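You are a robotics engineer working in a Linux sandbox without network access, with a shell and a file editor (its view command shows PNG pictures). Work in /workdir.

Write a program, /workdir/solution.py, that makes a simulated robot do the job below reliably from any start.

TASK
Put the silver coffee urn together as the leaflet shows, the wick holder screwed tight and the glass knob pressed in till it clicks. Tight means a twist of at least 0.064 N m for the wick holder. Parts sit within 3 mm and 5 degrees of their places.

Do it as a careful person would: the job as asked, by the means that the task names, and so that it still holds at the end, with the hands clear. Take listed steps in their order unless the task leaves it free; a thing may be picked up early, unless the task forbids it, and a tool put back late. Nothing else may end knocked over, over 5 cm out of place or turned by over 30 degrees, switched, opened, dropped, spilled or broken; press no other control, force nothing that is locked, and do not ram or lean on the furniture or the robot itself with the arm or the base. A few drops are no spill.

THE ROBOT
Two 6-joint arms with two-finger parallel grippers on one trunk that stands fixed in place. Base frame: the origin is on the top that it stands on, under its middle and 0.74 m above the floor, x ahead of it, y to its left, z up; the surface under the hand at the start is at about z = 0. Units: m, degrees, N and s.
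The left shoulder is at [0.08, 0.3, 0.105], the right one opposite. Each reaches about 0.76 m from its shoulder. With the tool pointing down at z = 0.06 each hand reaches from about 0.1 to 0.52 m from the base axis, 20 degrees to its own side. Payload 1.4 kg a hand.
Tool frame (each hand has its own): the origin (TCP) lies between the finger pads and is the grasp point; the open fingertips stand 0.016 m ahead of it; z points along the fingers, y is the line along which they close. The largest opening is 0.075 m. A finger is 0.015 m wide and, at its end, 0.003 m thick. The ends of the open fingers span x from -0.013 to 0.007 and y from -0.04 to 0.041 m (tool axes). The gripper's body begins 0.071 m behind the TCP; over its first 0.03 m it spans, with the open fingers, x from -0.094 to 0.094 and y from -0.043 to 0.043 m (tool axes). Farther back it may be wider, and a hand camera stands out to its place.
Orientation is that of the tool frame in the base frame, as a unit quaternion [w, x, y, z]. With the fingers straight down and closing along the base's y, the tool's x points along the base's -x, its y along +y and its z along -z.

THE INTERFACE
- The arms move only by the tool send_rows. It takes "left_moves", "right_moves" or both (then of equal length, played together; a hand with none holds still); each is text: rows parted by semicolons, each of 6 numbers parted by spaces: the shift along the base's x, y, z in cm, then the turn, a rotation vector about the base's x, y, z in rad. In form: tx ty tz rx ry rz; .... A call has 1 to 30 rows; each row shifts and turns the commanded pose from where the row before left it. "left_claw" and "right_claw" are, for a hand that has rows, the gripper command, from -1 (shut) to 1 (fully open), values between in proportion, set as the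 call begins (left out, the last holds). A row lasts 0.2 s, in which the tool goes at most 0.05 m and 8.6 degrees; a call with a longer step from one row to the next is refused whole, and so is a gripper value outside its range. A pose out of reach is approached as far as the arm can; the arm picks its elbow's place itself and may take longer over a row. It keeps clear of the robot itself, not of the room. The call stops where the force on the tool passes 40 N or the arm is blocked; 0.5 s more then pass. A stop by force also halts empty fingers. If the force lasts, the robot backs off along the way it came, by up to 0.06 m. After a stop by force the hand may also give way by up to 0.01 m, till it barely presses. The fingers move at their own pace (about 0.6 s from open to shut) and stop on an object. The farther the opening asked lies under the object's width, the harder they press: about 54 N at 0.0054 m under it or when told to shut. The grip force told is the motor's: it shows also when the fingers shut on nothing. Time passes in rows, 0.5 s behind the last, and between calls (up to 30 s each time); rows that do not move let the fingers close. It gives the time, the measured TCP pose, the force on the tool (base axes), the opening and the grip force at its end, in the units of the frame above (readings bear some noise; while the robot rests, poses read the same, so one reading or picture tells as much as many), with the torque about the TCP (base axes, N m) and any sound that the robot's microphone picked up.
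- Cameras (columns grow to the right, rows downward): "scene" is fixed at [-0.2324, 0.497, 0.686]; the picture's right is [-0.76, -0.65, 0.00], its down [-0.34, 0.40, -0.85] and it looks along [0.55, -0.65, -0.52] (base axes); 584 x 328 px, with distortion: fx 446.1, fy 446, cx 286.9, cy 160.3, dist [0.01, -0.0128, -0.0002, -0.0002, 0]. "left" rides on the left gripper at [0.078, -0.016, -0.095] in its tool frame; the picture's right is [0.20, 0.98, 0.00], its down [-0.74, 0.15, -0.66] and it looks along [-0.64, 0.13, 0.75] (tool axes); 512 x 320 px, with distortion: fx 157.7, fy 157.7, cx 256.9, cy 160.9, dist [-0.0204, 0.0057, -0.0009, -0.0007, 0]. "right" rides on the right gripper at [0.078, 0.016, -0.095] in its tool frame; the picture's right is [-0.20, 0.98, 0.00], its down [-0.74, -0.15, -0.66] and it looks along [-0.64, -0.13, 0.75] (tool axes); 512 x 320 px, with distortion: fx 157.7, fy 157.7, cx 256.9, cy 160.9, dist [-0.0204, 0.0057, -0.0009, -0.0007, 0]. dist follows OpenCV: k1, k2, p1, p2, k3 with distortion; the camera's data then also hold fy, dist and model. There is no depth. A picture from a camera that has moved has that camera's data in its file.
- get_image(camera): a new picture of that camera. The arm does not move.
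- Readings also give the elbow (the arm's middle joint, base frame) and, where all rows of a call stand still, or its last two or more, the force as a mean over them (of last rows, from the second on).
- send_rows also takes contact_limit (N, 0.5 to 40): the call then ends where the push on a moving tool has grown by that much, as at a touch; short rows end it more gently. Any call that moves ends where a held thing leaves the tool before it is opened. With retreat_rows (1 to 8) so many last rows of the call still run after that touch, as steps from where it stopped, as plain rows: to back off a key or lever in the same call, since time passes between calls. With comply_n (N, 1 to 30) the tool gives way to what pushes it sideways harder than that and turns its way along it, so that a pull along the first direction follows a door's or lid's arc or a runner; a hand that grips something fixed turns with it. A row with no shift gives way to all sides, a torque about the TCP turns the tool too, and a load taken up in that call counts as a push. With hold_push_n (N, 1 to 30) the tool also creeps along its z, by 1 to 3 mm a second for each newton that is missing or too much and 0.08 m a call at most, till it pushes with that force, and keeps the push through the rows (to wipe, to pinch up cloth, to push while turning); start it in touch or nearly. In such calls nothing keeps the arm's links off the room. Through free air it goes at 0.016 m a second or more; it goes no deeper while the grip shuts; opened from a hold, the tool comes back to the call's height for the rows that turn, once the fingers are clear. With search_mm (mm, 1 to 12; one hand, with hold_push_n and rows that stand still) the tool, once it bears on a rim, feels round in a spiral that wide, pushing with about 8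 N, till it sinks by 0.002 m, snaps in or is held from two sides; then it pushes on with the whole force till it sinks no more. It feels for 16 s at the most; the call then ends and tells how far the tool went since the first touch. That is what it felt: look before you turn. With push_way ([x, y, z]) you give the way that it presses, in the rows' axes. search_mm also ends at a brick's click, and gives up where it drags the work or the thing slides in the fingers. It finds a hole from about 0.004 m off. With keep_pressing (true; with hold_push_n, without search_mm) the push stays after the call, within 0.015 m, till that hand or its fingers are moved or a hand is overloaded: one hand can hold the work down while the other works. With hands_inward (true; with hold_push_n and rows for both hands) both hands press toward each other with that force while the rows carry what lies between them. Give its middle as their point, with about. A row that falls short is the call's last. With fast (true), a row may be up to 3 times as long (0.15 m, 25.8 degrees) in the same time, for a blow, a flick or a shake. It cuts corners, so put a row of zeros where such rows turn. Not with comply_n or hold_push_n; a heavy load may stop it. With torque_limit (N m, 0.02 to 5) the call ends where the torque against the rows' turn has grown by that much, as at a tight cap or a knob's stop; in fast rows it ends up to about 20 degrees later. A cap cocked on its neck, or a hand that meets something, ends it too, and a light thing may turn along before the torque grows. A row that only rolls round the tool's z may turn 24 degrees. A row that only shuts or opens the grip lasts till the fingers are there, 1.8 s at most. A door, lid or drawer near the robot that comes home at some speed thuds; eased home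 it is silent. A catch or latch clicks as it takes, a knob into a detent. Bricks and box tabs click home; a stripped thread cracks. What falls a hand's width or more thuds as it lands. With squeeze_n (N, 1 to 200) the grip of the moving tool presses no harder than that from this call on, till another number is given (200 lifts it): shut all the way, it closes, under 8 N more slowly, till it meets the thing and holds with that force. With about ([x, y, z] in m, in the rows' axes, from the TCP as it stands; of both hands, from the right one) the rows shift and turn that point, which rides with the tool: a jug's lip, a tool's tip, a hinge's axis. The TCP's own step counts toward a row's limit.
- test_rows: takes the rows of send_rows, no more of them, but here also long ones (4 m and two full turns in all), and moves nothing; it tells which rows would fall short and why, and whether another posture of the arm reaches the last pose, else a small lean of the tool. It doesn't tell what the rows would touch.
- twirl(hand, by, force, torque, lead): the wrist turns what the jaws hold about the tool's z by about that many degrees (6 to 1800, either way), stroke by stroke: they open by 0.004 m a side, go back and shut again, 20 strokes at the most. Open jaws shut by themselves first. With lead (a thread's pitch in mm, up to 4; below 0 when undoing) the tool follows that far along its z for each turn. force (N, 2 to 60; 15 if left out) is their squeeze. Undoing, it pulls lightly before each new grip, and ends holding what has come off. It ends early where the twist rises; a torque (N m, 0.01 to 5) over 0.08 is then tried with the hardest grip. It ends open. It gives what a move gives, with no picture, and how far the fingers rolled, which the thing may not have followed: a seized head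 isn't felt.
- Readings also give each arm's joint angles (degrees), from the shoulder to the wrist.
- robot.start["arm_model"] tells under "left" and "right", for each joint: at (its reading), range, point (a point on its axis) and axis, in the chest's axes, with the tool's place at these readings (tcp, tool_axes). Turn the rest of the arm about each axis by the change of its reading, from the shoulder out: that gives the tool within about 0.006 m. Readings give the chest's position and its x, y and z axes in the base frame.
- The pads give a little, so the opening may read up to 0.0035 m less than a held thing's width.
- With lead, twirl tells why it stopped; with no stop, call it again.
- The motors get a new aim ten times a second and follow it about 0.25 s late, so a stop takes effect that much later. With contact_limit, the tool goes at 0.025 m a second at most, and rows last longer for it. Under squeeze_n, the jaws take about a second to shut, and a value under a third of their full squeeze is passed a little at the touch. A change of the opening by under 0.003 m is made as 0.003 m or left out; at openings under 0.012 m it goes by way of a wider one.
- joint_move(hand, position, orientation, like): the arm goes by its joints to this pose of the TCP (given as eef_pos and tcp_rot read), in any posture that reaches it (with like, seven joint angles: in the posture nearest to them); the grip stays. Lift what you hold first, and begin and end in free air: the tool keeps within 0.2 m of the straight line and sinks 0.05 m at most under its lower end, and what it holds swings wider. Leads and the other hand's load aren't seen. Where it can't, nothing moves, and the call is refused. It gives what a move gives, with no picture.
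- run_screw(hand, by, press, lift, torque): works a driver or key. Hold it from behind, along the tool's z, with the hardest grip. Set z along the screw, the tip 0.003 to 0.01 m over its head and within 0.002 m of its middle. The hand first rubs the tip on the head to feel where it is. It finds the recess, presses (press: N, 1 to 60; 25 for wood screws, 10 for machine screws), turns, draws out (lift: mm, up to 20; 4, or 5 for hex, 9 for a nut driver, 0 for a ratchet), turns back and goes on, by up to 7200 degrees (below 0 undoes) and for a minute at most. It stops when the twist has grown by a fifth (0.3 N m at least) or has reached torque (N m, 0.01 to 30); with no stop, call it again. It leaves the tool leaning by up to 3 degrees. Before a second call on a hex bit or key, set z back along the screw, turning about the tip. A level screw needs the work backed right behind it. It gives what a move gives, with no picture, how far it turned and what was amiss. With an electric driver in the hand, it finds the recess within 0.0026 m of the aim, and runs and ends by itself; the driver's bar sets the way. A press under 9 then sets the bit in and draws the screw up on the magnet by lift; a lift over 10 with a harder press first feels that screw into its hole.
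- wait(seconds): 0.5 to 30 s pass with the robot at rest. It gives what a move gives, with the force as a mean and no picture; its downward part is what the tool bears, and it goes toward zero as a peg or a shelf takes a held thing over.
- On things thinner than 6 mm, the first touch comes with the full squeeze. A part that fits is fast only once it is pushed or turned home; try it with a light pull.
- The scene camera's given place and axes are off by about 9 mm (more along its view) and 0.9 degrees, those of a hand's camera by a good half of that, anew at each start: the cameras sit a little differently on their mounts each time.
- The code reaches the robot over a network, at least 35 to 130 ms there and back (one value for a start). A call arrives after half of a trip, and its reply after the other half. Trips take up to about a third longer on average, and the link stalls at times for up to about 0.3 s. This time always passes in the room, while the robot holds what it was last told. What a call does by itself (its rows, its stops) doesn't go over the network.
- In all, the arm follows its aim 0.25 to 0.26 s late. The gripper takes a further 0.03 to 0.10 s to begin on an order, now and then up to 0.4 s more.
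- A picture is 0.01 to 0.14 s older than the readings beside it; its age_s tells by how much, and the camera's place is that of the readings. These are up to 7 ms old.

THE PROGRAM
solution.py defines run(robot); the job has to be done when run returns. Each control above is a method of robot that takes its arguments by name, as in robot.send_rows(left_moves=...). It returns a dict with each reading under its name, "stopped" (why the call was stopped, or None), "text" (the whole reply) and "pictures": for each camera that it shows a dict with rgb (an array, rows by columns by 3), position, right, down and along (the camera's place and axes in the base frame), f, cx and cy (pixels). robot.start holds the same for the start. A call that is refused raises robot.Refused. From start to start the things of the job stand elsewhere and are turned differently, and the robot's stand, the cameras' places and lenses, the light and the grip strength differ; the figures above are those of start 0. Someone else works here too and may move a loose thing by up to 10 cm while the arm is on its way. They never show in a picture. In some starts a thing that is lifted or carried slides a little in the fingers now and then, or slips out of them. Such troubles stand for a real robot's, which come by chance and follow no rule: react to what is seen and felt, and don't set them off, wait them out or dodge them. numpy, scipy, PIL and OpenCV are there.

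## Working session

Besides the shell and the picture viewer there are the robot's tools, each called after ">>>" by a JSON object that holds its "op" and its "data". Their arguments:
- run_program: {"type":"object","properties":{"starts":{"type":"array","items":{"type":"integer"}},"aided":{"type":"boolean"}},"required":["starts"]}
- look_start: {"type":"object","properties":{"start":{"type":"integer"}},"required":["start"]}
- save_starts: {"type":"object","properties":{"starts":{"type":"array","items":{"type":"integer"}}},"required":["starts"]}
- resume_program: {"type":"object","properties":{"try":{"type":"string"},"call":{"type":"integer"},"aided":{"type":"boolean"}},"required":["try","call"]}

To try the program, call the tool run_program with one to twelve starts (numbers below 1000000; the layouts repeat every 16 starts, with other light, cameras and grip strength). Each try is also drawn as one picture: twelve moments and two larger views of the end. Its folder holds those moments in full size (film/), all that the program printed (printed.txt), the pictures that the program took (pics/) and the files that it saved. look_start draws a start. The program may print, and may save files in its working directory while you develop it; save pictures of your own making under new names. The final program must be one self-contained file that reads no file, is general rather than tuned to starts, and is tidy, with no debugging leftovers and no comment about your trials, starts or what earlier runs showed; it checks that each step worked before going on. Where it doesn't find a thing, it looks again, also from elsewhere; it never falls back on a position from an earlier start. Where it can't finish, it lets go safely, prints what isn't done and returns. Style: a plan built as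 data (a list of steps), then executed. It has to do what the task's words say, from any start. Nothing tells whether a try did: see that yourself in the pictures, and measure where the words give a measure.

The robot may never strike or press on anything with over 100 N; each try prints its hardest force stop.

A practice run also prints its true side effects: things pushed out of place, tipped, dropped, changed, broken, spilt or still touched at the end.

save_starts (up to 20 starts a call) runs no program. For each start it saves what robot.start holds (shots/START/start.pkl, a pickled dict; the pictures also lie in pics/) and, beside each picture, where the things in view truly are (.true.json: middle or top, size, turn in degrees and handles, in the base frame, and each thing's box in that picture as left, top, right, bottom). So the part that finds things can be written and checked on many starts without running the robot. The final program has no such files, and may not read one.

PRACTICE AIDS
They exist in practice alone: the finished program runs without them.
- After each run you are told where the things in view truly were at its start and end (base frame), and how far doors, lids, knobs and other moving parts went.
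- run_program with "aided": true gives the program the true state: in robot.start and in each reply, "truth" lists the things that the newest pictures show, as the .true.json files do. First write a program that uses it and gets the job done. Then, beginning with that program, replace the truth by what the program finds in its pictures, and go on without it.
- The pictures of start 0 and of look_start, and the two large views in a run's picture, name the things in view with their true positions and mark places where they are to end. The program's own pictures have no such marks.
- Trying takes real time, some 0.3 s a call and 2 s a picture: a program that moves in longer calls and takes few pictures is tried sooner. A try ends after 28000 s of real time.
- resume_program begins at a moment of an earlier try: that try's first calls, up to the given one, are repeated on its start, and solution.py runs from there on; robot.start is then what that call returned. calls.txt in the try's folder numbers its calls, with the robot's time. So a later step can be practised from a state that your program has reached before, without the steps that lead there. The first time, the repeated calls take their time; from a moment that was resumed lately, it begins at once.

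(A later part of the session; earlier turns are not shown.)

```bash
cd /workdir; ls runs/* runs/002_start3/*/; cut -c1-700 runs/002_start3/printed.txt | head -90; cat runs/002_start3/calls.txt | cut -c1-200| head -20
```

```text
runs/002_start3:
calls.txt
film
film.png
pics
printed.txt
solution.py

runs/002_start3/film/:
00_0s.png
01_5s.png
02_5s.png
03_11s.png
04_11s.png
05_17s.png
06_17s.png
07_22s.png
08_22s.png
09_22s.png
10_22s.png
11_22s.png

runs/002_start3/pics/:
000_left.json
000_left.png
000_right.json
000_right.png
000_scene.json
000_scene.png
009_right.json
009_right.png
012_right.json
012_right.png
014_right.json
014_right.png
017_right.json
017_right.png
019_right.json
019_right.png
021_right.json
021_right.png
023_right.json
023_right.png
025_right.json
025_right.png
028_right.json
028_right.png
030_right.json
030_right.png
032_right.json
032_right.png
034_left.json
034_left.png
037_left.json
037_left.png
038_scene.json
038_scene.png
dict_keys(['stopped', 'text', 'time_s', 'left_eef_pos', 'left_tcp_rot', 'left_force', 'left_ft_torque', 'left_grip_width', 'left_grasp_force', 'left_joint angles', 'left_elbow', 'right_eef_pos', 'right_tcp_rot', 'right_force', 'right_ft_torque', 'right_grip_width', 'right_grasp_force', 'right_joint angles', 'right_elbow', 'chest position', 'chest axes', 'truth', 'pictures', 'arm_model'])
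move right [ 0.39 -0.29  0.22] err mm [  5.2  -6.  -71.4] deg [0.23 1.03 0.11] None [-3.8, 0.3, -1.7] [0.5, 25.8, 0.0, 67.6, 87.6, 89.7, 0.4] 1.0 []
time_s: 1.0
left_eef_pos: [0.397, 0.2967, 0.1167]
left_tcp_rot: [-0.006, -0.001, 1.0, -0.002]
left_force: [0.1, 0.5, 1.1]
left_ft_torque: [-0.02, 0.01, -0.02]
left_grip_width: 0.075
left_grasp_force: 0.1
left_joint angles: [0.4, 25.1, 0.0, 75.8, 79.7, 89.8, 0.4]
left_elbow: [0.1919, 0.2988, 0.344]
right_eef_pos: [0.3952, -0.296, 0.1486]
right_tcp_rot: [-0.009, -0.001, 1.0, 0.002]
right_force: [-3.8, 0.3, -1.7]
right_ft_torque: [0.0, -0.01, -0.02]
right_grip_width: 0.075
right_grasp_force: 0.1
right_joint angles: [0.5, 25.8, 0.0, 67.6, 87.6, 89.7, 0.4]
right_elbow: [0.1949, -0.2988, 0.3429]
right hand out of reach, approached as far as the arm can: row 2 (row 2: joint 4 at its end (1 is at the shoulder); short by 0.021 m and 0.0 degrees)
right joints allow a turn about the tool's z of: [120.0, -120.0]
chest position: [-0.0002, 0.0001, 0.1049]
chest axes: [[1.0, 0.0, 0.0], [0.0, 1.0, 0.0], [0.0, 0.0, 1.0]]
dict_keys(['stopped', 'text', 'time_s', 'left_eef_pos', 'left_tcp_rot', 'left_force', 'left_ft_torque', 'left_grip_width', 'left_grasp_force', 'left_joint angles', 'left_elbow', 'right_eef_pos', 'right_tcp_rot', 'right_force', 'right_ft_torque', 'right_grip_width', 'right_grasp_force', 'right_joint angles', 'right_elbow', 'right hand out of reach, approached as far as the arm can', "right joints allow a turn about the tool's z of", 'chest position', 'chest axes', 'truth', 'pictures'])
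time_s: 1.8
left_eef_pos: [0.397, 0.2967, 0.1167]
left_tcp_rot: [-0.006, -0.001, 1.0, -0.002]
left_force: [0.5, 0.5, 0.3]
left_mean force: [0.1, -0.1, -0.29]
left_ft_torque: [0.03, -0.01, -0.01]
left_grip_width: 0.075
left_grasp_force: 0.2
left_joint angles: [0.4, 25.1, 0.0, 75.8, 79.7, 89.8, 0.4]
left_elbow: [0.1919, 0.2988, 0.344]
right_eef_pos: [0.3953, -0.296, 0.1487]
right_tcp_rot: [-0.008, -0.001, 1.0, 0.002]
right_force: [-3.7, 0.0, -1.9]
right_mean force: [-2.31, -0.09, -1.96]
right_ft_torque: [0.0, -0.04, 0.02]
right_grip_width: 0.075
right_grasp_force: 0.1
right_joint angles: [0.5, 25.8, 0.0, 67.6, 87.5, 89.7, 0.4]
right_elbow: [0.1949, -0.2988, 0.3429]
right joints allow a turn about the tool's z of: [120.0, -120.0]
chest position: [-0.0002, 0.0001, 0.1049]
chest axes: [[1.0, 0.0, 0.0], [0.0, 1.0, 0.0], [0.0, 0.0, 1.0]]
[0.3953, -0.296, 0.1487]
[0.3953, -0.296, 0.1487]
[0.3966, -0.2965, 0.1498]
[0.3967, -0.2961, 0.1498]
[0.3974, -0.296, 0.1497]
dict_keys(['stopped', 'text', 'taken', 'truth', 'pictures']) taken
{'stopped': None, 'text': 'right hand would fall short: row 1 (row 1: joint 4 at its end (1 is at the shoulder); short by 0.402 m and 0.0 degrees; no clear posture reaches the last pose from here)', 'right hand would fall short': 'row 1 (row 1: joint 4 at its end (1 is at the shoulder); short by 0.402 m and 0.0 degrees; no clear posture reaches the last pose from here)', 'truth': [{'name': 'urn plinth', 'centre': [0.262, 0.094, 0.007], 'size': [0.124, 0.124, 0.014], 'yaw': -22.0, 'tilt': 0, 'foot_top_z': [0.0, 0.014]}, {'name': 'spirit burner', 'centre': [0.229, 0.235, 0.023], 'size': [0.045, 0.045, 0.03], 'yaw': -18.0, 'tilt': 0, 'foot_top_z': [0.008, 0.038]}, {'name': 'urn stand', 'centre'
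move right [ 0.42 -0.1   0.13] err mm [ 0.5 -1.2  2.5] deg [0.07 0.66 0.25] None [6.9, 3.4, 3.1] [29.8, 23.9, 0.0, 73.5, 65.5, 99.3, 28.2] 8.2 []
move right [ 0.42 -0.1   0.22] err mm [-0.7 -1.6 -2.8] deg [ 0.49 -0.98 -0.15] None [-8.3, -5.3, -7.0] [30.0, 29.5, 0.0, 44.9, 87.0, 100.0, 28.6] 9.5 []
move right [ 0.42 -0.03  0.13] err mm [1.3 1.7 4.3] deg [-0.21  0.3  -0.15] None [-8.8, -7.8, -4.9] [38.1, 36.2, 0.0, 54.1, 74.2, 102.2, 36.6] 11.2 []
move right [ 0.42 -0.03  0.22] err mm [  4.    4.3 -44.1] deg [ 0.72 -0.85 -0.11] None [-4.8, -4.9, -5.6] [38.2, 41.0, 0.0, 36.0, 85.9, 102.2, 36.6] 12.3 []
move right [0.42 0.04 0.13] err mm [  1.  -19.7  15.9] deg [ 1.15 -0.98  0.09] None [-2.5, -5.7, -2.7] [42.8, 48.4, 0.0, 30.2, 85.0, 103.2, 41.0] 13.7 []
move right [0.42 0.04 0.22] err mm [  3.  -17.9 -73. ] deg [ 1.62 -1.43  0.05] None [2.6, 2.3, -0.6] [42.7, 48.8, 0.0, 29.3, 84.9, 103.2, 41.0] 14.9 []
move right [0.42 0.11 0.13] err mm [  4.4 -81.   15.7] deg [ 2.19 -2.03  0.15] None [1.6, 1.9, 0.9] [43.2, 49.9, 0.0, 27.7, 84.6, 103.3, 41.4] 15.8 []
move right [0.42 0.11 0.22] err mm [  4.5 -79.9 -76. ] deg [ 1.96 -2.04  0.11] None [7.7, 5.6, 2.6] [43.4, 50.3, 0.0, 27.3, 84.7, 103.5, 41.6] 16.8 []
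move right [ 0.3  -0.15  0.2 ] err mm [ 32.9  57.7 -25.8] deg [-1.49 -6.42  0.46] None [2.8, 2.0, 0.9] [35.5, 21.7, 0.0, 66.4, 87.5, 94.9, 34.9] 18.7 []
move right [ 0.3  -0.15  0.2 ] err mm [ 32.4  56.2 -26.8] deg [ -1.03 -35.73   0.64] None [1.6, 1.3, 0.8] [35.0, 21.6, 0.0, 66.8, 87.5, 94.2, 34.5] 19.6 []
move left [0.39 0.3  0.22] err mm [  4.5  -2.8 -68.1] deg [-0.23  0.34  0.11] None [-3.4, 0.5, -2.3] [0.3, 25.1, 0.0, 67.7, 87.5, 89.8, 0.4] 20.9 []
move left [0.3 0.3 0.2] err mm [ 94.5  -2.6 -48.2] deg [ -0.19 -29.66   0.17] None [2.6, -0.9, 1.6] [0.3, 25.1, 0.0, 67.8, 87.4, 89.8, 0.4] 21.8 []
1 1.0 s send_rows
2 1.8 s send_rows
3 2.8 s send_rows
4 3.6 s send_rows
5 4.4 s send_rows
6 5.2 s send_rows
7 6.0 s send_rows
8 6.1 s get_image
9 6.2 s test_rows
10 8.2 s send_rows
11 8.3 s get_image
12 9.5 s send_rows
13 9.6 s get_image
14 11.2 s send_rows
15 11.3 s get_image
16 12.3 s send_rows
17 12.4 s get_image
18 13.7 s send_rows
19 13.8 s get_image
20 14.9 s send_rows
```

```bash
cd /workdir; cat > mont.py <<'E'
import sys
from PIL import Image, ImageDraw
def mont(files,out,cols=3,scale=1.0,crop=None):
    ims=[Image.open(f).convert('RGB') for f in files]
    if crop: ims=[i.crop(crop) for i in ims]
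    ims=[i.resize((int(i.width*scale),int(i.height*scale)),Image.BICUBIC) for i in ims]
    w=max(i.width for i in ims);h=max(i.height for i in ims)
    cols=min(cols,len(ims))
    W=Image.new('RGB',(w*cols,h*((len(ims)+cols-1)//cols)))
    for k,(i,f) in enumerate(zip(ims,files)):
        ImageDraw.Draw(i).text((3,3),f.split('/')[-1],fill=(255,255,0))
        W.paste(i,((k%cols)*w,(k//cols)*h))
    W.save(out)
if __name__=='__main__':
    import argparse
    a=argparse.ArgumentParser();a.add_argument('files',nargs='+');a.add_argument('-o',default='/workdir/v/a.png');a.add_argument('-c',type=int,default=3);a.add_argument('-s',type=float,default=1);a.add_argument('-k')
    a=a.parse_args(); mont(a.files,a.o,a.c,a.s,tuple(map(int,a.k.split(','))) if a.k else None)
E
python3 mont.py runs/002_start3/pics/0{12,14,17,21,25,30}_right.png
```

```text
(no output)
```

View /workdir/v/a.png

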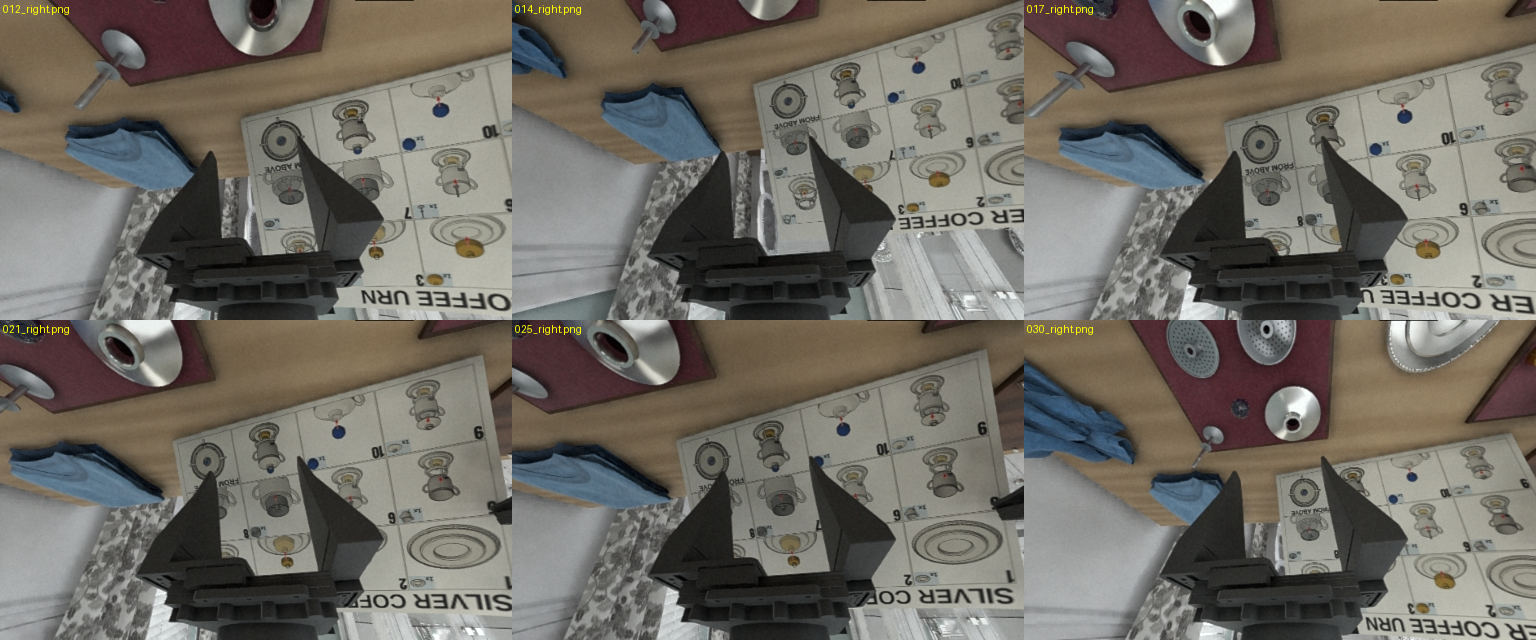

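```bash
cd /workdir; cat > kin0.py <<'E'
import pickle,numpy as np
from scipy.spatial.transform import Rotation as R
np.set_printoptions(precision=4,suppress=True,linewidth=160)
def zero(m,q):
    P=np.array(m['point']);A=np.array(m['axis'],float);t=np.array(m['tcp']);X=np.array(m['tool_axes']).T
    for i in range(7):
        if i==2: continue
        a=A[i]/np.linalg.norm(A[i]); Q=R.from_rotvec(a*np.radians(q[i]-m['at'][i])).as_matrix(); p=P[i].copy()
        P[i+1:]=(P[i+1:]-p)@Q.T+p; A[i+1:]=A[i+1:]@Q.T; t=Q@(t-p)+p; X=Q@X
    return P,A,t,X
for s in (0,3,6):
    d=pickle.load(open(f'shots/{s}/start.pkl','rb'))
    for h in ('left','right'):
        P,A,t,X=zero(d['arm_model'][h],[0,0,0,90,90,90,0])
        print(s,h);print(np.c_[P,A]);print(t,X.ravel())
E
python3 kin0.py
```

```text
0 left
[[ 0.06    0.3    -0.0409  0.      0.     -1.    ]
 [ 0.08    0.2999 -0.      0.0001  1.      0.    ]
 [ 0.08    0.2999 -0.      0.      0.      0.    ]
 [ 0.08    0.3     0.264   0.0001  1.      0.    ]
 [ 0.325   0.3     0.324   0.0001  1.     -0.    ]
 [ 0.3645  0.3     0.2501  1.     -0.0001 -0.    ]
 [ 0.325   0.3     0.2147 -0.      0.      1.    ]]
[0.281  0.3    0.0837] [-1.      0.0002  0.      0.0002  1.     -0.     -0.     -0.     -1.    ]
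0 right
[[ 0.06   -0.3    -0.0409  0.      0.      1.    ]
 [ 0.08   -0.3     0.     -0.0001  1.      0.    ]
 [ 0.08   -0.3     0.      0.      0.      0.    ]
 [ 0.0801 -0.2999  0.264  -0.0001  1.      0.    ]
 [ 0.325  -0.2999  0.324  -0.0001  1.      0.    ]
 [ 0.3645 -0.3     0.25   -1.     -0.0001  0.    ]
 [ 0.325  -0.3     0.2147 -0.      0.     -1.    ]]
[ 0.2811 -0.3001  0.0838] [-1. -0. -0.  0.  1.  0.  0.  0. -1.]
3 left
[[ 0.06    0.3    -0.0409  0.      0.     -1.    ]
 [ 0.08    0.3     0.     -0.0001  1.      0.    ]
 [ 0.08    0.3     0.      0.      0.      0.    ]
 [ 0.08    0.3     0.264  -0.0001  1.      0.    ]
 [ 0.325   0.3     0.3241 -0.0001  1.      0.    ]
 [ 0.3644  0.3     0.2501  1.      0.0001  0.0001]
 [ 0.325   0.3     0.2148 -0.     -0.      1.    ]]
[0.281  0.3    0.0837] [-1.     -0.0001  0.     -0.0001  1.      0.     -0.     -0.     -1.    ]
3 right
[[ 0.06   -0.3    -0.0409  0.      0.      1.    ]
 [ 0.08   -0.2999 -0.      0.0001  1.      0.    ]
 [ 0.08   -0.2999 -0.      0.      0.      0.    ]
 [ 0.08   -0.3     0.264   0.0001  1.     -0.    ]
 [ 0.325  -0.2999  0.3241  0.0001  1.     -0.    ]
 [ 0.3645 -0.3     0.25   -1.      0.0001  0.    ]
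 [ 0.3249 -0.3     0.2147  0.      0.     -1.    ]]
[ 0.281  -0.3     0.0837] [-1.      0.      0.      0.      1.      0.     -0.      0.0001 -1.    ]
6 left
[[ 0.06    0.3    -0.0409  0.      0.     -1.    ]
 [ 0.08    0.3     0.      0.0001  1.      0.    ]
 [ 0.08    0.3     0.      0.      0.      0.    ]
 [ 0.08    0.3     0.264   0.0001  1.     -0.    ]
 [ 0.3249  0.3     0.324   0.0001  1.     -0.    ]
 [ 0.3645  0.3     0.25    1.     -0.0001  0.    ]
 [ 0.325   0.3     0.2148 -0.      0.      1.    ]]
[0.2809 0.3    0.0837] [-1.      0.0001  0.      0.0002  1.     -0.      0.0001 -0.0001 -1.    ]
6 right
[[ 0.06   -0.3    -0.0409  0.      0.      1.    ]
 [ 0.08   -0.2999  0.      0.0001  1.      0.    ]
 [ 0.08   -0.2999  0.      0.      0.      0.    ]
 [ 0.08   -0.2999  0.264   0.0001  1.     -0.    ]
 [ 0.325  -0.3     0.3241  0.0001  1.     -0.    ]
 [ 0.3644 -0.3     0.2501 -1.      0.0001 -0.0002]
 [ 0.325  -0.3     0.2148  0.0002  0.0001 -1.    ]]
[ 0.281  -0.3     0.0837] [-1.      0.0001  0.0002  0.0001  1.      0.0001 -0.0002  0.0001 -1.    ]
```

```bash
cd /workdir; mkdir -p dev; cat > dev/kin.py <<'E'
import numpy as np
from scipy.spatial.transform import Rotation

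# ---------------------------------------------------------------- geometry
UP = np.array([0.0, 0.0, 1.0])
FINGERS_DOWN = np.diag([-1.0, 1.0, -1.0])


def rot(axis, degrees):
    c, s = np.cos(np.radians(degrees)), np.sin(np.radians(degrees))
    if axis == "x":
        return np.array([[1, 0, 0], [0, c, -s], [0, s, c]])
    if axis == "y":
        return np.array([[c, 0, s], [0, 1, 0], [-s, 0, c]])
    return np.array([[c, -s, 0], [s, c, 0], [0, 0, 1]])


def from_rotvec(v):
    return Rotation.from_rotvec(v).as_matrix()


def to_rotvec(m):
    return Rotation.from_matrix(m).as_rotvec()


def unit(v):
    v = np.asarray(v, float)
    return v / np.linalg.norm(v)


def frame(rotation=None, origin=(0.0, 0.0, 0.0)):
    t = np.eye(4)
    if rotation is not None:
        t[:3, :3] = rotation
    t[:3, 3] = origin
    return t


def inverse(t):
    return frame(t[:3, :3].T, -t[:3, :3].T @ t[:3, 3])


def apply(t, points):
    return np.asarray(points) @ t[:3, :3].T + t[:3, 3]


def wrap(degrees):
    return (degrees + 180.0) % 360.0 - 180.0


def tool_axes(heading, pitch=0.0):
    """Fingers down, then raised by pitch toward the heading; the jaws close level."""
    return rot("z", heading) @ rot("y", -pitch) @ FINGERS_DOWN


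# -------------------------------------------------------------- kinematics
SIDE = {"left": 1.0, "right": -1.0}
UPPER_ARM, FOREARM, WRIST_DROP = 0.264, np.array([0.245, 0.0, 0.06]), 0.074
WRIST_TO_TCP = np.array([-0.044, 0.0, -0.1663])
JOINT_RANGE = np.array([[-148, 148], [-88, 118], [2, 175], [-88, 88], [-88, 88], [-118, 118]], float)


def arm_base(hand):
    return np.array([0.06, 0.3 * SIDE[hand], 0.105])


def joints_of(reading, hand):
    a, s = reading[hand + "_joint angles"], SIDE[hand]
    return np.array([-s * a[0], a[1], a[3], a[4], s * (a[5] - 90.0), s * a[6]])


def links(hand, q):
    """Frames of shoulder, elbow, wrist pitch, wrist yaw, roll and tool."""
    shoulder = frame(rot("z", q[0]), arm_base(hand)) @ frame(rot("y", q[1]), (0.02, 0, 0))
    elbow = shoulder @ frame(rot("y", q[2] - 90), (0, 0, UPPER_ARM))
    pitch = elbow @ frame(rot("y", q[3] - 90), FOREARM)
    yaw = pitch @ frame(rot("x", q[4]), (0, 0, -WRIST_DROP))
    roll = yaw @ frame(rot("z", q[5]))
    return shoulder, elbow, pitch, yaw, roll, roll @ frame(FINGERS_DOWN, WRIST_TO_TCP)


def forward(hand, q):
    return links(hand, q)[-1]


def solve_joints(hand, tool):
    """Joint angles for a tool pose, or None where the arm is too short."""
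    roll = tool[:3, :3] @ FINGERS_DOWN
    wrist = tool[:3, 3] - roll @ WRIST_TO_TCP - arm_base(hand)
    heading = np.degrees(np.arctan2(wrist[1], wrist[0]))
    local = rot("z", -heading) @ roll
    lean = np.degrees(np.arctan2(local[0, 2], local[2, 2]))
    side = -np.degrees(np.arcsin(np.clip(local[1, 2], -1, 1)))
    spin = np.degrees(np.arctan2(local[1, 0], local[1, 1]))
    x, _, z = rot("z", -heading) @ wrist + WRIST_DROP * rot("y", lean)[:, 2] - (0.02, 0, 0)
    fore, span = np.linalg.norm(FOREARM), np.hypot(x, z)
    if not abs(UPPER_ARM - fore) + 0.02 < span < UPPER_ARM + fore - 0.004:
        return None
    shoulder = np.degrees(np.arctan2(x, z) - np.arccos((UPPER_ARM**2 + span**2 - fore**2) / (2 * UPPER_ARM * span)))
    bend = np.degrees(np.arccos((span**2 - UPPER_ARM**2 - fore**2) / (2 * UPPER_ARM * fore)))
    elbow = bend + np.degrees(np.arctan2(FOREARM[2], FOREARM[0]))
    return np.array([heading, shoulder, elbow, lean - shoulder - elbow + 180, side, spin])


def joint_margin(hand, tool):
    """Degrees left to the nearest joint stop; negative out of reach."""
    q = solve_joints(hand, tool)
    return -90.0 if q is None else float(np.min([q - JOINT_RANGE[:, 0], JOINT_RANGE[:, 1] - q]))


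def tool_reading(reading, hand):
    w, x, y, z = reading[hand + "_tcp_rot"]
    return frame(Rotation.from_quat([x, y, z, w]).as_matrix(), reading[hand + "_eef_pos"])
E
cat > t1.py <<'E'
import sys; sys.path.insert(0,'dev')
from kin import *
import pickle
np.set_printoptions(precision=4,suppress=True,linewidth=160)
for s in (0,3):
    d=pickle.load(open(f'shots/{s}/start.pkl','rb'))
    for h in SIDE:
        q=joints_of(d,h);T=tool_reading(d,h);print(q,solve_joints(h,T),forward(h,q)[:3,3]-T[:3,3],to_rotvec(forward(h,q)[:3,:3]@T[:3,:3].T))
q=np.array([20,10,70,50,25,-40.]);print(solve_joints('left',forward('left',q)))
for pitch in (0,10,15,20,25,30,35,40,45,50,60):
    print(pitch,[ (r,round(max([0]+[z for z in np.arange(0,0.5,0.002) if joint_margin('right',frame(tool_axes(0,pitch),(0.06+r,-0.3,z)))>2]),3).__float__()) for r in (0.1,0.15,0.2,0.25,0.3,0.35,0.4,0.45,0.5)])
E
python3 t1.py
```

```text
[-0.4 25.2 77.8 77.8 -0.4  0.3] [-0.3743 25.1374 77.9054 77.757  -0.349   0.3718] [ 0.0003 -0.0002  0.0001] [-0.0009  0.     -0.0017]
[-78.2  16.5  85.4  77.8  -0.5  77.9] [-78.2077  16.4993  85.3075  77.9277  -0.4073  77.9795] [-0.0002 -0.0001 -0.0003] [-0.0009  0.0015 -0.0013]
[-0.3 25.1 75.8 79.8 -0.2  0.4] [-0.3659 25.0904 75.8608 79.7347 -0.2342  0.4791] [-0.      0.0005  0.0002] [ 0.0006  0.0002 -0.0002]
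[ 0.4 25.8 73.7 81.8  0.2 -0.4] [ 0.3493 25.7934 73.8351 81.7448  0.2389 -0.461 ] [0.0003 0.0001 0.0005] [-0.0006 -0.0013  0.002 ]
[ 20.  10.  70.  50.  25. -40.]
0 [(0.1, 0.14), (0.15, 0.16), (0.2, 0.17), (0.25, 0.17), (0.3, 0.16), (0.35, 0.138), (0.4, 0.104), (0.45, 0.044), (0.5, 0.0)]
10 [(0.1, 0.158), (0.15, 0.186), (0.2, 0.204), (0.25, 0.208), (0.3, 0.206), (0.35, 0.192), (0.4, 0.166), (0.45, 0.124), (0.5, 0.034)]
15 [(0.1, 0.17), (0.15, 0.202), (0.2, 0.222), (0.25, 0.23), (0.3, 0.228), (0.35, 0.218), (0.4, 0.196), (0.45, 0.158), (0.5, 0.086)]
20 [(0.1, 0.182), (0.15, 0.218), (0.2, 0.24), (0.25, 0.25), (0.3, 0.252), (0.35, 0.242), (0.4, 0.224), (0.45, 0.19), (0.5, 0.126)]
25 [(0.1, 0.196), (0.15, 0.236), (0.2, 0.26), (0.25, 0.272), (0.3, 0.276), (0.35, 0.268), (0.4, 0.25), (0.45, 0.22), (0.5, 0.164)]
30 [(0.1, 0.212), (0.15, 0.256), (0.2, 0.282), (0.25, 0.296), (0.3, 0.3), (0.35, 0.294), (0.4, 0.278), (0.45, 0.25), (0.5, 0.196)]
35 [(0.1, 0.23), (0.15, 0.276), (0.2, 0.304), (0.25, 0.318), (0.3, 0.324), (0.35, 0.318), (0.4, 0.304), (0.45, 0.276), (0.5, 0.228)]
40 [(0.1, 0.252), (0.15, 0.298), (0.2, 0.326), (0.25, 0.342), (0.3, 0.348), (0.35, 0.344), (0.4, 0.33), (0.45, 0.3), (0.5, 0.256)]
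45 [(0.1, 0.276), (0.15, 0.324), (0.2, 0.352), (0.25, 0.368), (0.3, 0.372), (0.35, 0.37), (0.4, 0.354), (0.45, 0.324), (0.5, 0.286)]
50 [(0.1, 0.302), (0.15, 0.35), (0.2, 0.376), (0.25, 0.392), (0.3, 0.398), (0.35, 0.394), (0.4, 0.376), (0.45, 0.348), (0.5, 0.312)]
60 [(0.1, 0.0), (0.15, 0.404), (0.2, 0.43), (0.25, 0.442), (0.3, 0.446), (0.35, 0.438), (0.4, 0.42), (0.45, 0.396), (0.5, 0.366)]
```

```bash
cd /workdir; cat > dev/explore_base.py <<'E'
import pickle
np.set_printoptions(precision=4,suppress=True,linewidth=200)
CAM={'left':frame(np.array([[0.20,0.98,0],[-0.74,0.15,-0.66],[-0.64,0.13,0.75]]).T,(0.078,-0.016,-0.095)),
     'right':frame(np.array([[-0.20,0.98,0],[-0.74,-0.15,-0.66],[-0.64,-0.13,0.75]]).T,(0.078,0.016,-0.095))}
class X:
    def __init__(s,robot):
        s.robot=robot; s.r=robot.start; s.log=[]
        s.truth={t['name']:t for t in robot.start.get('truth',[])}
    def pose(s,h): return tool_reading(s.r,h)
    def take(s,r):
        s.r=r
        for t in r.get('truth',[]): s.truth[t['name']]=t
        return r
    def move(s,h,T,step=0.03,quiet=False,**kw):
        T0=s.pose(h)
        if joint_margin(h,T)<0: print('UNREACH',h,T[:3,3],solve_joints(h,T)); return None
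        q0=solve_joints(h,T0);q1=solve_joints(h,T)
        d=T[:3,3]-T0[:3,3]; rv=to_rotvec(T[:3,:3]@T0[:3,:3].T)
        n=int(max(1,np.ceil(np.linalg.norm(d)/step),np.ceil(np.linalg.norm(rv)/0.12)))
        P=[frame(from_rotvec(rv*k/n)@T0[:3,:3],T0[:3,3]+d*k/n) for k in range(n+1)]
        if min(joint_margin(h,p) for p in P[1:])<0:
            n=min(30,int(n*1.5)+1); P=[T0]+[forward(h,q0+(q1-q0)*k/n) for k in range(1,n+1)]
        rows=[' '.join('%.4f'%v for v in list((b[:3,3]-a[:3,3])*100)+list(to_rotvec(b[:3,:3]@a[:3,:3].T))) for a,b in zip(P,P[1:])]
        r=s.take(s.robot.send_rows(**{h+'_moves':';'.join(rows)},**kw))
        T1=s.pose(h)
        if not quiet: print('move',h,T[:3,3],'err',np.round((T1[:3,3]-T[:3,3])*1000,1),np.round(np.degrees(to_rotvec(T1[:3,:3]@T[:3,:3].T)),1),r['stopped'],r[h+'_force'],r[h+'_grip_width'],r['time_s'],[k for k in r if 'sound' in k or 'reach' in k])
        return r
    def grip(s,h,w,**kw):
        r=s.take(s.robot.send_rows(**{h+'_moves':'0 0 0 0 0 0',h+'_claw':w/0.075*2-1},**kw))
        print('grip',h,w,r[h+'_grip_width'],r[h+'_grasp_force'],r[h+'_force'],r['stopped']); return r
    def pic(s,h,tag=''):
        r=s.robot.get_image(camera=h)
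        for t in r.get('truth',[]): s.truth[t['name']]=t
        s.log.append(dict(tag=tag,cam=h,pic=r['pictures'][h],reading={k:v for k,v in s.r.items() if k not in('pictures','truth','arm_model')},truth=r.get('truth')))
        print('pic',len(s.log)-1,tag)
    def save(s): pickle.dump(s.log,open('log.pkl','wb'))
    def c(s,name): return np.array(s.truth[name]['centre'])
    def heading(s,h,p):
        d=np.asarray(p)-arm_base(h); return np.degrees(np.arctan2(d[1],d[0]))
    def view(s,h,p,pitch,dist,off=20,head=None):
        """object p seen 'off' degrees above the picture's middle"""
        hd=s.heading(h,p) if head is None else head
        Rt=tool_axes(hd,pitch); Tc=frame(Rt)@CAM[h]
        ray=Tc[:3,:3]@np.array([0,-np.sin(np.radians(off)),np.cos(np.radians(off))])
        return frame(Rt,np.asarray(p)-ray*dist-Tc[:3,3])
E
cat > dev/e1.py <<'E'
def run(robot):
    x=X(robot)
    try:
        x.move('left',frame(tool_axes(0,20),(0.39,0.3,0.2)))
        x.move('right',frame(tool_axes(0,20),(0.39,-0.3,0.2)))
        for h,names in (('left',['urn pot','urn stand','spirit burner','wick holder','urn plinth']),('right',['coffee basket','urn lid','glass knob','spreader plate','pump stem'])):
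            for n in names:
                p=x.c(n).copy(); top=x.truth[n]['foot_top_z'][1]
                for pitch,dist,off in ((0,0.17,36),(0,0.125,30),(25,0.11,30),(45,0.10,28),(60,0.09,28)):
                    p[2]=top if pitch<30 else x.c(n)[2]
                    T=x.view(h,p,pitch,dist+(0.03 if n in('urn pot','urn stand') and pitch>30 else 0),off)
                    T[2,3]=max(T[2,3],0.125 if h=='right' and n in('pump stem','glass knob','spreader plate') or n in('urn pot','urn stand') else 0.07)
                    if x.move(h,T): x.pic(h,f'{n} {pitch}')
                T=x.pose(h); x.move(h,frame(tool_axes(x.heading(h,T[:3,3]),20),(min(T[0,3],0.36),T[1,3],0.17)))
            if h=='left':
                for y in (0.2,0.12):
                  for p in ((0.43,y,0.1),(0.48,y,0.19),(0.52,y,0.26)):
                    if x.move(h,frame(tool_axes(-10,55),p)): x.pic(h,'leaflet')
                x.move('left',frame(tool_axes(0,20),(0.39,0.3,0.2)))
            else:
                for y in (-0.08,0.02):
                  for p in ((0.45,y,0.1),(0.48,y,0.17),(0.52,y,0.25)):
                    if x.move(h,frame(tool_axes(0,55),p)): x.pic(h,'leaflet')
    finally: x.save()
E
cat dev/kin.py dev/explore_base.py dev/e1.py > solution.py
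```

```text
(no output)
```

>>> {"op": "run_program", "data": {"starts": [3], "aided": true}}

```text
start 3: the program ran to its end; ended at 108 s after 129 calls; force stops 0; side effects: none; picture: runs/003_start3/film.png
truly, at the start (base frame, m): urn plinth middle [0.262, 0.094, 0.007], turned -22.0 degrees; spirit burner middle [0.229, 0.235, 0.023], turned -18.0 degrees; urn stand middle [0.208, 0.345, 0.039], turned 100.0 degrees; urn pot middle [0.36, 0.336, 0.052], turned -180.0 degrees; pump stem middle [0.37, -0.23, 0.053], turned -90.0 degrees; coffee basket middle [0.249, -0.1, 0.024], turned -81.0 degrees; spreader plate middle [0.253, -0.199, 0.015], turned 14.0 degrees; urn lid middle [0.355, -0.085, 0.025], turned -90.0 degrees; wick holder middle [0.321, 0.216, 0.019], turned -166.0 degrees; glass knob middle [0.328, -0.161, 0.022], turned 34.0 degrees; pot board middle [0.305, 0.315, 0.004], turned -90.0 degrees; folded t-shirt middle [0.565, -0.36, 0.031], turned 91.0 degrees; folded t-shirt middle [0.555, -0.364, 0.01], turned 89.0 degrees; basket board middle [0.305, -0.145, 0.004], turned -90.0 degrees; sailboat t-shirt middle [0.296, -0.497, 0.032], its own corners (two of the hem, then the upper outer ends) [[0.3, -0.576, 0.001], [0.292, -0.504, 0.001], [0.394, -0.448, 0.001], [0.219, -0.552, 0.001]], the middle of its top edge [0.318, -0.413, 0.005], 21% lying open; napkin holder middle [0.558, 0.47, 0.011], turned -90.0 degrees
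truly, at the end (base frame, m): urn plinth middle [0.262, 0.094, 0.007], turned -22.0 degrees; spirit burner middle [0.229, 0.235, 0.023], turned -18.0 degrees; urn stand middle [0.208, 0.345, 0.039], turned 100.0 degrees; urn pot middle [0.36, 0.336, 0.052], turned 177.0 degrees; pump stem middle [0.37, -0.23, 0.053], turned -90.0 degrees; coffee basket middle [0.249, -0.1, 0.024], turned -81.0 degrees; spreader plate middle [0.253, -0.199, 0.015], turned 14.0 degrees; urn lid middle [0.355, -0.085, 0.025], turned -90.0 degrees; wick holder middle [0.321, 0.216, 0.019], turned -166.0 degrees; glass knob middle [0.328, -0.161, 0.022], turned 34.0 degrees; urn leaflet middle [0.561, 0.082, 0.133], turned -83.0 degrees; pot board middle [0.305, 0.315, 0.004], turned -90.0 degrees; basket board middle [0.305, -0.145, 0.004], turned -90.0 degrees; napkin holder middle [0.558, 0.47, 0.011], turned -90.0 degrees; folded t-shirt middle [0.565, -0.36, 0.031], turned 91.0 degrees; red napkin middle [0.315, 0.664, 0.022], its own corners [[0.302, 0.645, 0.001], [0.382, 0.598, 0.009], [0.361, 0.674, 0.041], [0.213, 0.762, 0.001]], 22% lying open
 -0.1537  0.125 ] err [-0.6  0.8  0.4] [-0.   0.1  0.4] None [5.3, 1.6, 2.6] 0.075 79.8 []
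pic 42 glass knob 45
move right [ 0.3652 -0.1552  0.125 ] err [ 0.1 -1.3  0.3] [-0.1  0.1 -0.2] None [2.9, 1.9, 1.7] 0.075 81.1 []
pic 43 glass knob 60
move right [ 0.36   -0.1565  0.17  ] err [-0.9 -0.9 -0.6] [ 0.5 -0.4  0.1] None [-5.3, -3.2, -5.1] 0.075 83.1 []
move right [ 0.3157 -0.181   0.125 ] err [1.6 1.7 4. ] [ 0.4 -0.7 -0.2] None [0.8, -0.2, 1.2] 0.075 84.5 []
pic 44 spreader plate 0
move right [ 0.3069 -0.1835  0.125 ] err [-0.3 -0.3 -4.2] [-0.7  1.   0. ] None [6.1, 2.6, 3.2] 0.075 85.4 []
pic 45 spreader plate 0
move right [ 0.3001 -0.1878  0.125 ] err [-0.8 -0.1  1.4] [-0.2  0.1 -0.3] None [3.2, 1.4, 2.4] 0.075 86.9 []
pic 46 spreader plate 25
move right [ 0.2922 -0.1915  0.125 ] err [-0.4  0.1  0. ] [ 0.1 -0.2  0.2] None [2.4, 2.7, 3.9] 0.075 88.2 []
pic 47 spreader plate 45
move right [ 0.2902 -0.1931  0.125 ] err [ 0.1 -1.7 -0.7] [-0.1 -0.1  0.1] None [0.4, 3.0, 2.7] 0.075 89.5 []
pic 48 spreader plate 60
move right [ 0.2903 -0.1948  0.17  ] err [-0.6  0.7 -0.6] [ 0.5 -0.3  0.2] None [-1.7, -0.9, -3.4] 0.075 91.6 []
UNREACH right [ 0.4352 -0.2287  0.1721] [ 10.9606  43.5989  32.7278 103.6734  -0.       1.7637]
move right [ 0.4261 -0.2289  0.1254] err [1.9 2.2 1.1] [0.  0.  0.2] None [-7.9, -0.5, -3.6] 0.075 93.2 []
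pic 49 pump stem 0
move right [ 0.4184 -0.2312  0.134 ] err [ 0.8 -1.4 -1. ] [-0.2  0.6 -0.5] None [5.1, 1.5, 1.9] 0.075 94.7 []
pic 50 pump stem 25
move right [ 0.4098 -0.2329  0.125 ] err [-1.  -0.6 -0.2] [-0.3 -0.  -0. ] None [2.3, 1.3, 2.0] 0.075 96.2 []
pic 51 pump stem 45
move right [ 0.4075 -0.2338  0.125 ] err [0.  0.7 1.8] [ 0.  -0.1  0.1] None [5.7, 0.3, 3.0] 0.075 97.5 []
pic 52 pump stem 60
move right [ 0.36   -0.2331  0.17  ] err [-2.9 -2.3 -2.5] [ 0.2 -0.6 -0. ] None [-0.9, -1.8, -2.0] 0.075 99.4 []
move right [ 0.45 -0.08  0.1 ] err [3.3 0.5 6.2] [ 0.2  0.5 -0.2] None [-3.1, -3.7, -0.4] 0.075 101.5 []
pic 53 leaflet
move right [ 0.48 -0.08  0.17] err [-1.3  0.9 -3.8] [ 0.  -0.  -0.3] None [-6.1, -3.3, -3.7] 0.075 102.8 []
pic 54 leaflet
move right [ 0.52 -0.08  0.25] err [0.  1.3 0.6] [-0.1 -0.3  0.2] None [-6.6, -4.1, -5.5] 0.075 104.3 []
pic 55 leaflet
move right [0.45 0.02 0.1 ] err [ 3.7 -0.3  3.3] [ 0.2  0.1 -0. ] None [-0.6, -1.6, 0.9] 0.075 106.5 []
pic 56 leaflet
move right [0.48 0.02 0.17] err [-4.3 -0.7 -1.8] [ 0.1 -0.2 -0.2] None [-6.2, -5.6, -2.9] 0.075 107.8 []
pic 57 leaflet
UNREACH right [0.52 0.02 0.25] None
```

```bash
cd /workdir; ls runs/003_start3; cat > showlog.py <<'E'
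import sys,pickle,numpy as np,cv2
def grid(ims,cols,out='/workdir/v/a.png'):
    h=max(i.shape[0] for i in ims);w=max(i.shape[1] for i in ims);cols=min(cols,len(ims))
    W=np.zeros((h*((len(ims)+cols-1)//cols),w*cols,3),np.uint8)
    for k,i in enumerate(ims): W[(k//cols)*h:(k//cols)*h+i.shape[0],(k%cols)*w:(k%cols)*w+i.shape[1]]=i
    cv2.imwrite(out,W[...,::-1])
def label(im,t):
    im=np.ascontiguousarray(im); cv2.putText(im,t,(3,12),0,0.42,(255,255,0),1,cv2.LINE_AA); return im
if __name__=='__main__':
    import argparse
    a=argparse.ArgumentParser();a.add_argument('f');a.add_argument('i',nargs='+',type=int);a.add_argument('-c',type=int,default=3);a.add_argument('-s',type=float,default=1);a.add_argument('-k');a.add_argument('-o',default='/workdir/v/a.png')
    a=a.parse_args();L=pickle.load(open(a.f,'rb'));ims=[]
    for i in a.i:
        im=L[i]['pic']['rgb']
        if a.k: x0,y0,x1,y1=map(int,a.k.split(','));im=im[y0:y1,x0:x1]
        if L[i]['cam']!='scene': im=im[::-1,::-1]
        ims.append(label(cv2.resize(im,None,fx=a.s,fy=a.s,interpolation=cv2.INTER_CUBIC),f"{i} {L[i]['tag']}"))
    grid(ims,a.c,a.o)
E
grep -E "^pic" runs/003_start3/printed.txt | tr '\n' ';'; python3 showlog.py runs/003_start3/log.pkl 23 25 26 28 54 56 -c 2 -s 1.7
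```

```text
calls.txt
film
film.png
log.pkl
pics
printed.txt
solution.py
pic 0 urn pot 0;pic 1 urn pot 25;pic 2 urn pot 45;pic 3 urn pot 60;pic 4 urn stand 0;pic 5 urn stand 0;pic 6 urn stand 25;pic 7 urn stand 45;pic 8 urn stand 60;pic 9 spirit burner 0;pic 10 spirit burner 0;pic 11 spirit burner 25;pic 12 spirit burner 45;pic 13 spirit burner 60;pic 14 wick holder 0;pic 15 wick holder 0;pic 16 wick holder 25;pic 17 wick holder 45;pic 18 wick holder 60;pic 19 urn plinth 0;pic 20 urn plinth 0;pic 21 urn plinth 25;pic 22 urn plinth 45;pic 23 urn plinth 60;pic 24 leaflet;pic 25 leaflet;pic 26 leaflet;pic 27 leaflet;pic 28 leaflet;pic 29 leaflet;pic 30 coffee basket 0;pic 31 coffee basket 0;pic 32 coffee basket 25;pic 33 coffee basket 45;pic 34 coffee basket 60;pic 35 urn lid 0;pic 36 urn lid 25;pic 37 urn lid 45;pic 38 urn lid 60;pic 39 glass knob 0;pic 40 glass knob 0;pic 41 glass knob 25;pic 42 glass knob 45;pic 43 glass knob 60;pic 44 spreader plate 0;pic 45 spreader plate 0;pic 46 spreader plate 25;pic 47 spreader plate 45;pic 48 spreader plate 60;pic 49 pump stem 0;pic 50 pump stem 25;pic 51 pump stem 45;pic 52 pump stem 60;pic 53 leaflet;pic 54 leaflet;pic 55 leaflet;pic 56 leaflet;pic 57 leaflet;
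```

View /workdir/v/a.png

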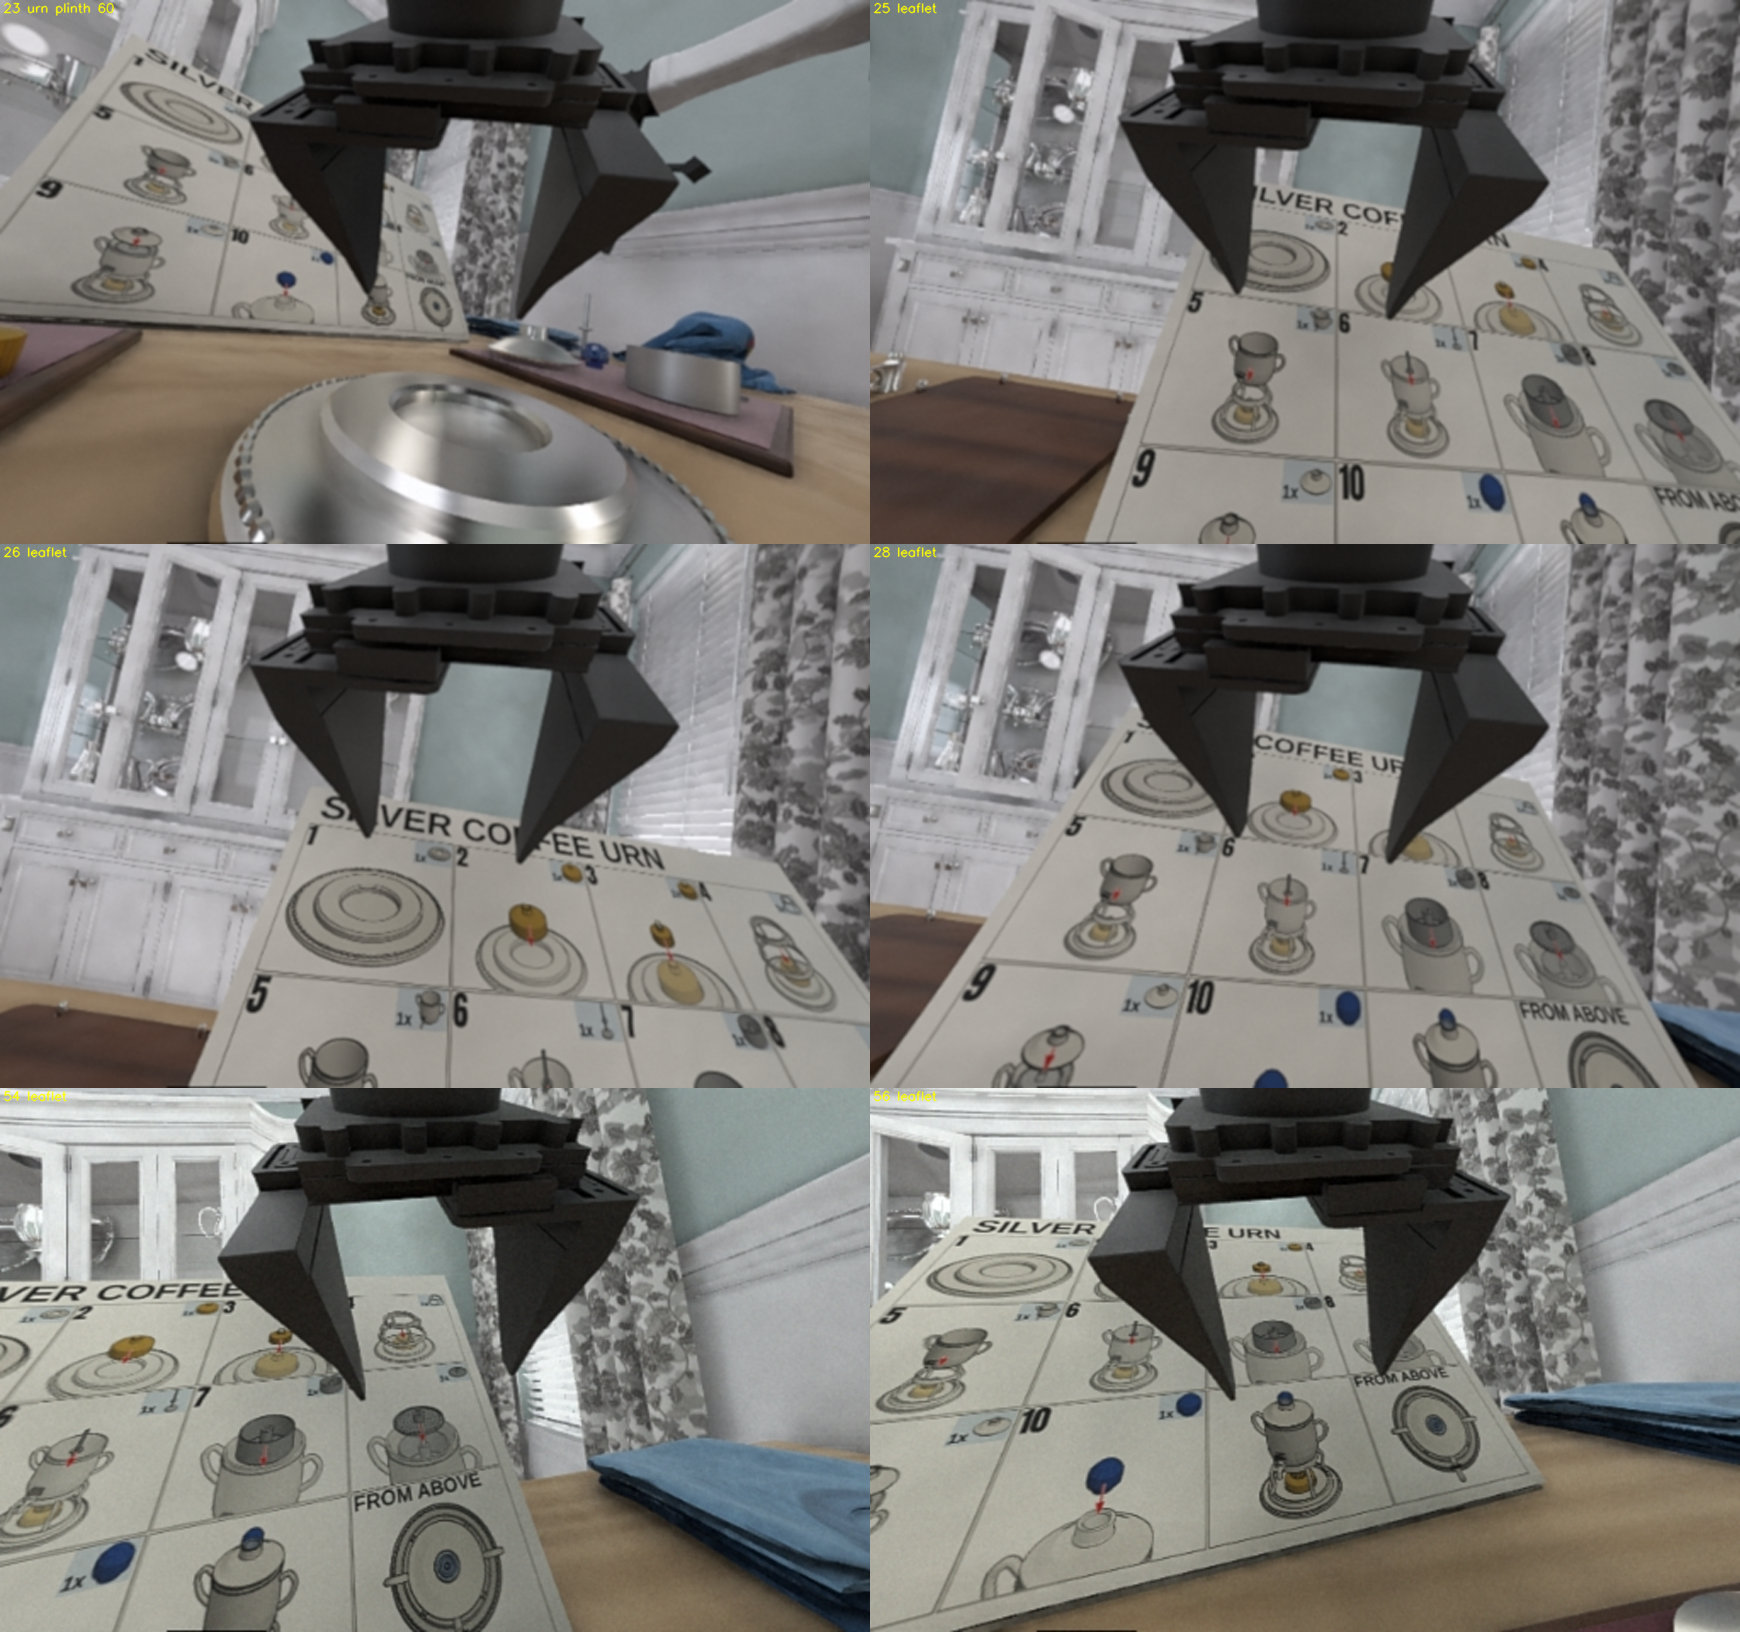

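```bash
cd /workdir; python3 showlog.py runs/003_start3/log.pkl 0 1 2 3 4 5 6 7 8 -c 3 -s 1.6 -k 80,0,440,220;  python3 showlog.py runs/003_start3/log.pkl 10 11 12 13 15 16 17 18 19 20 21 22 -c 4 -s 2.0 -k 150,0,370,170 -o v/b.png
```

```text
(no output)
```

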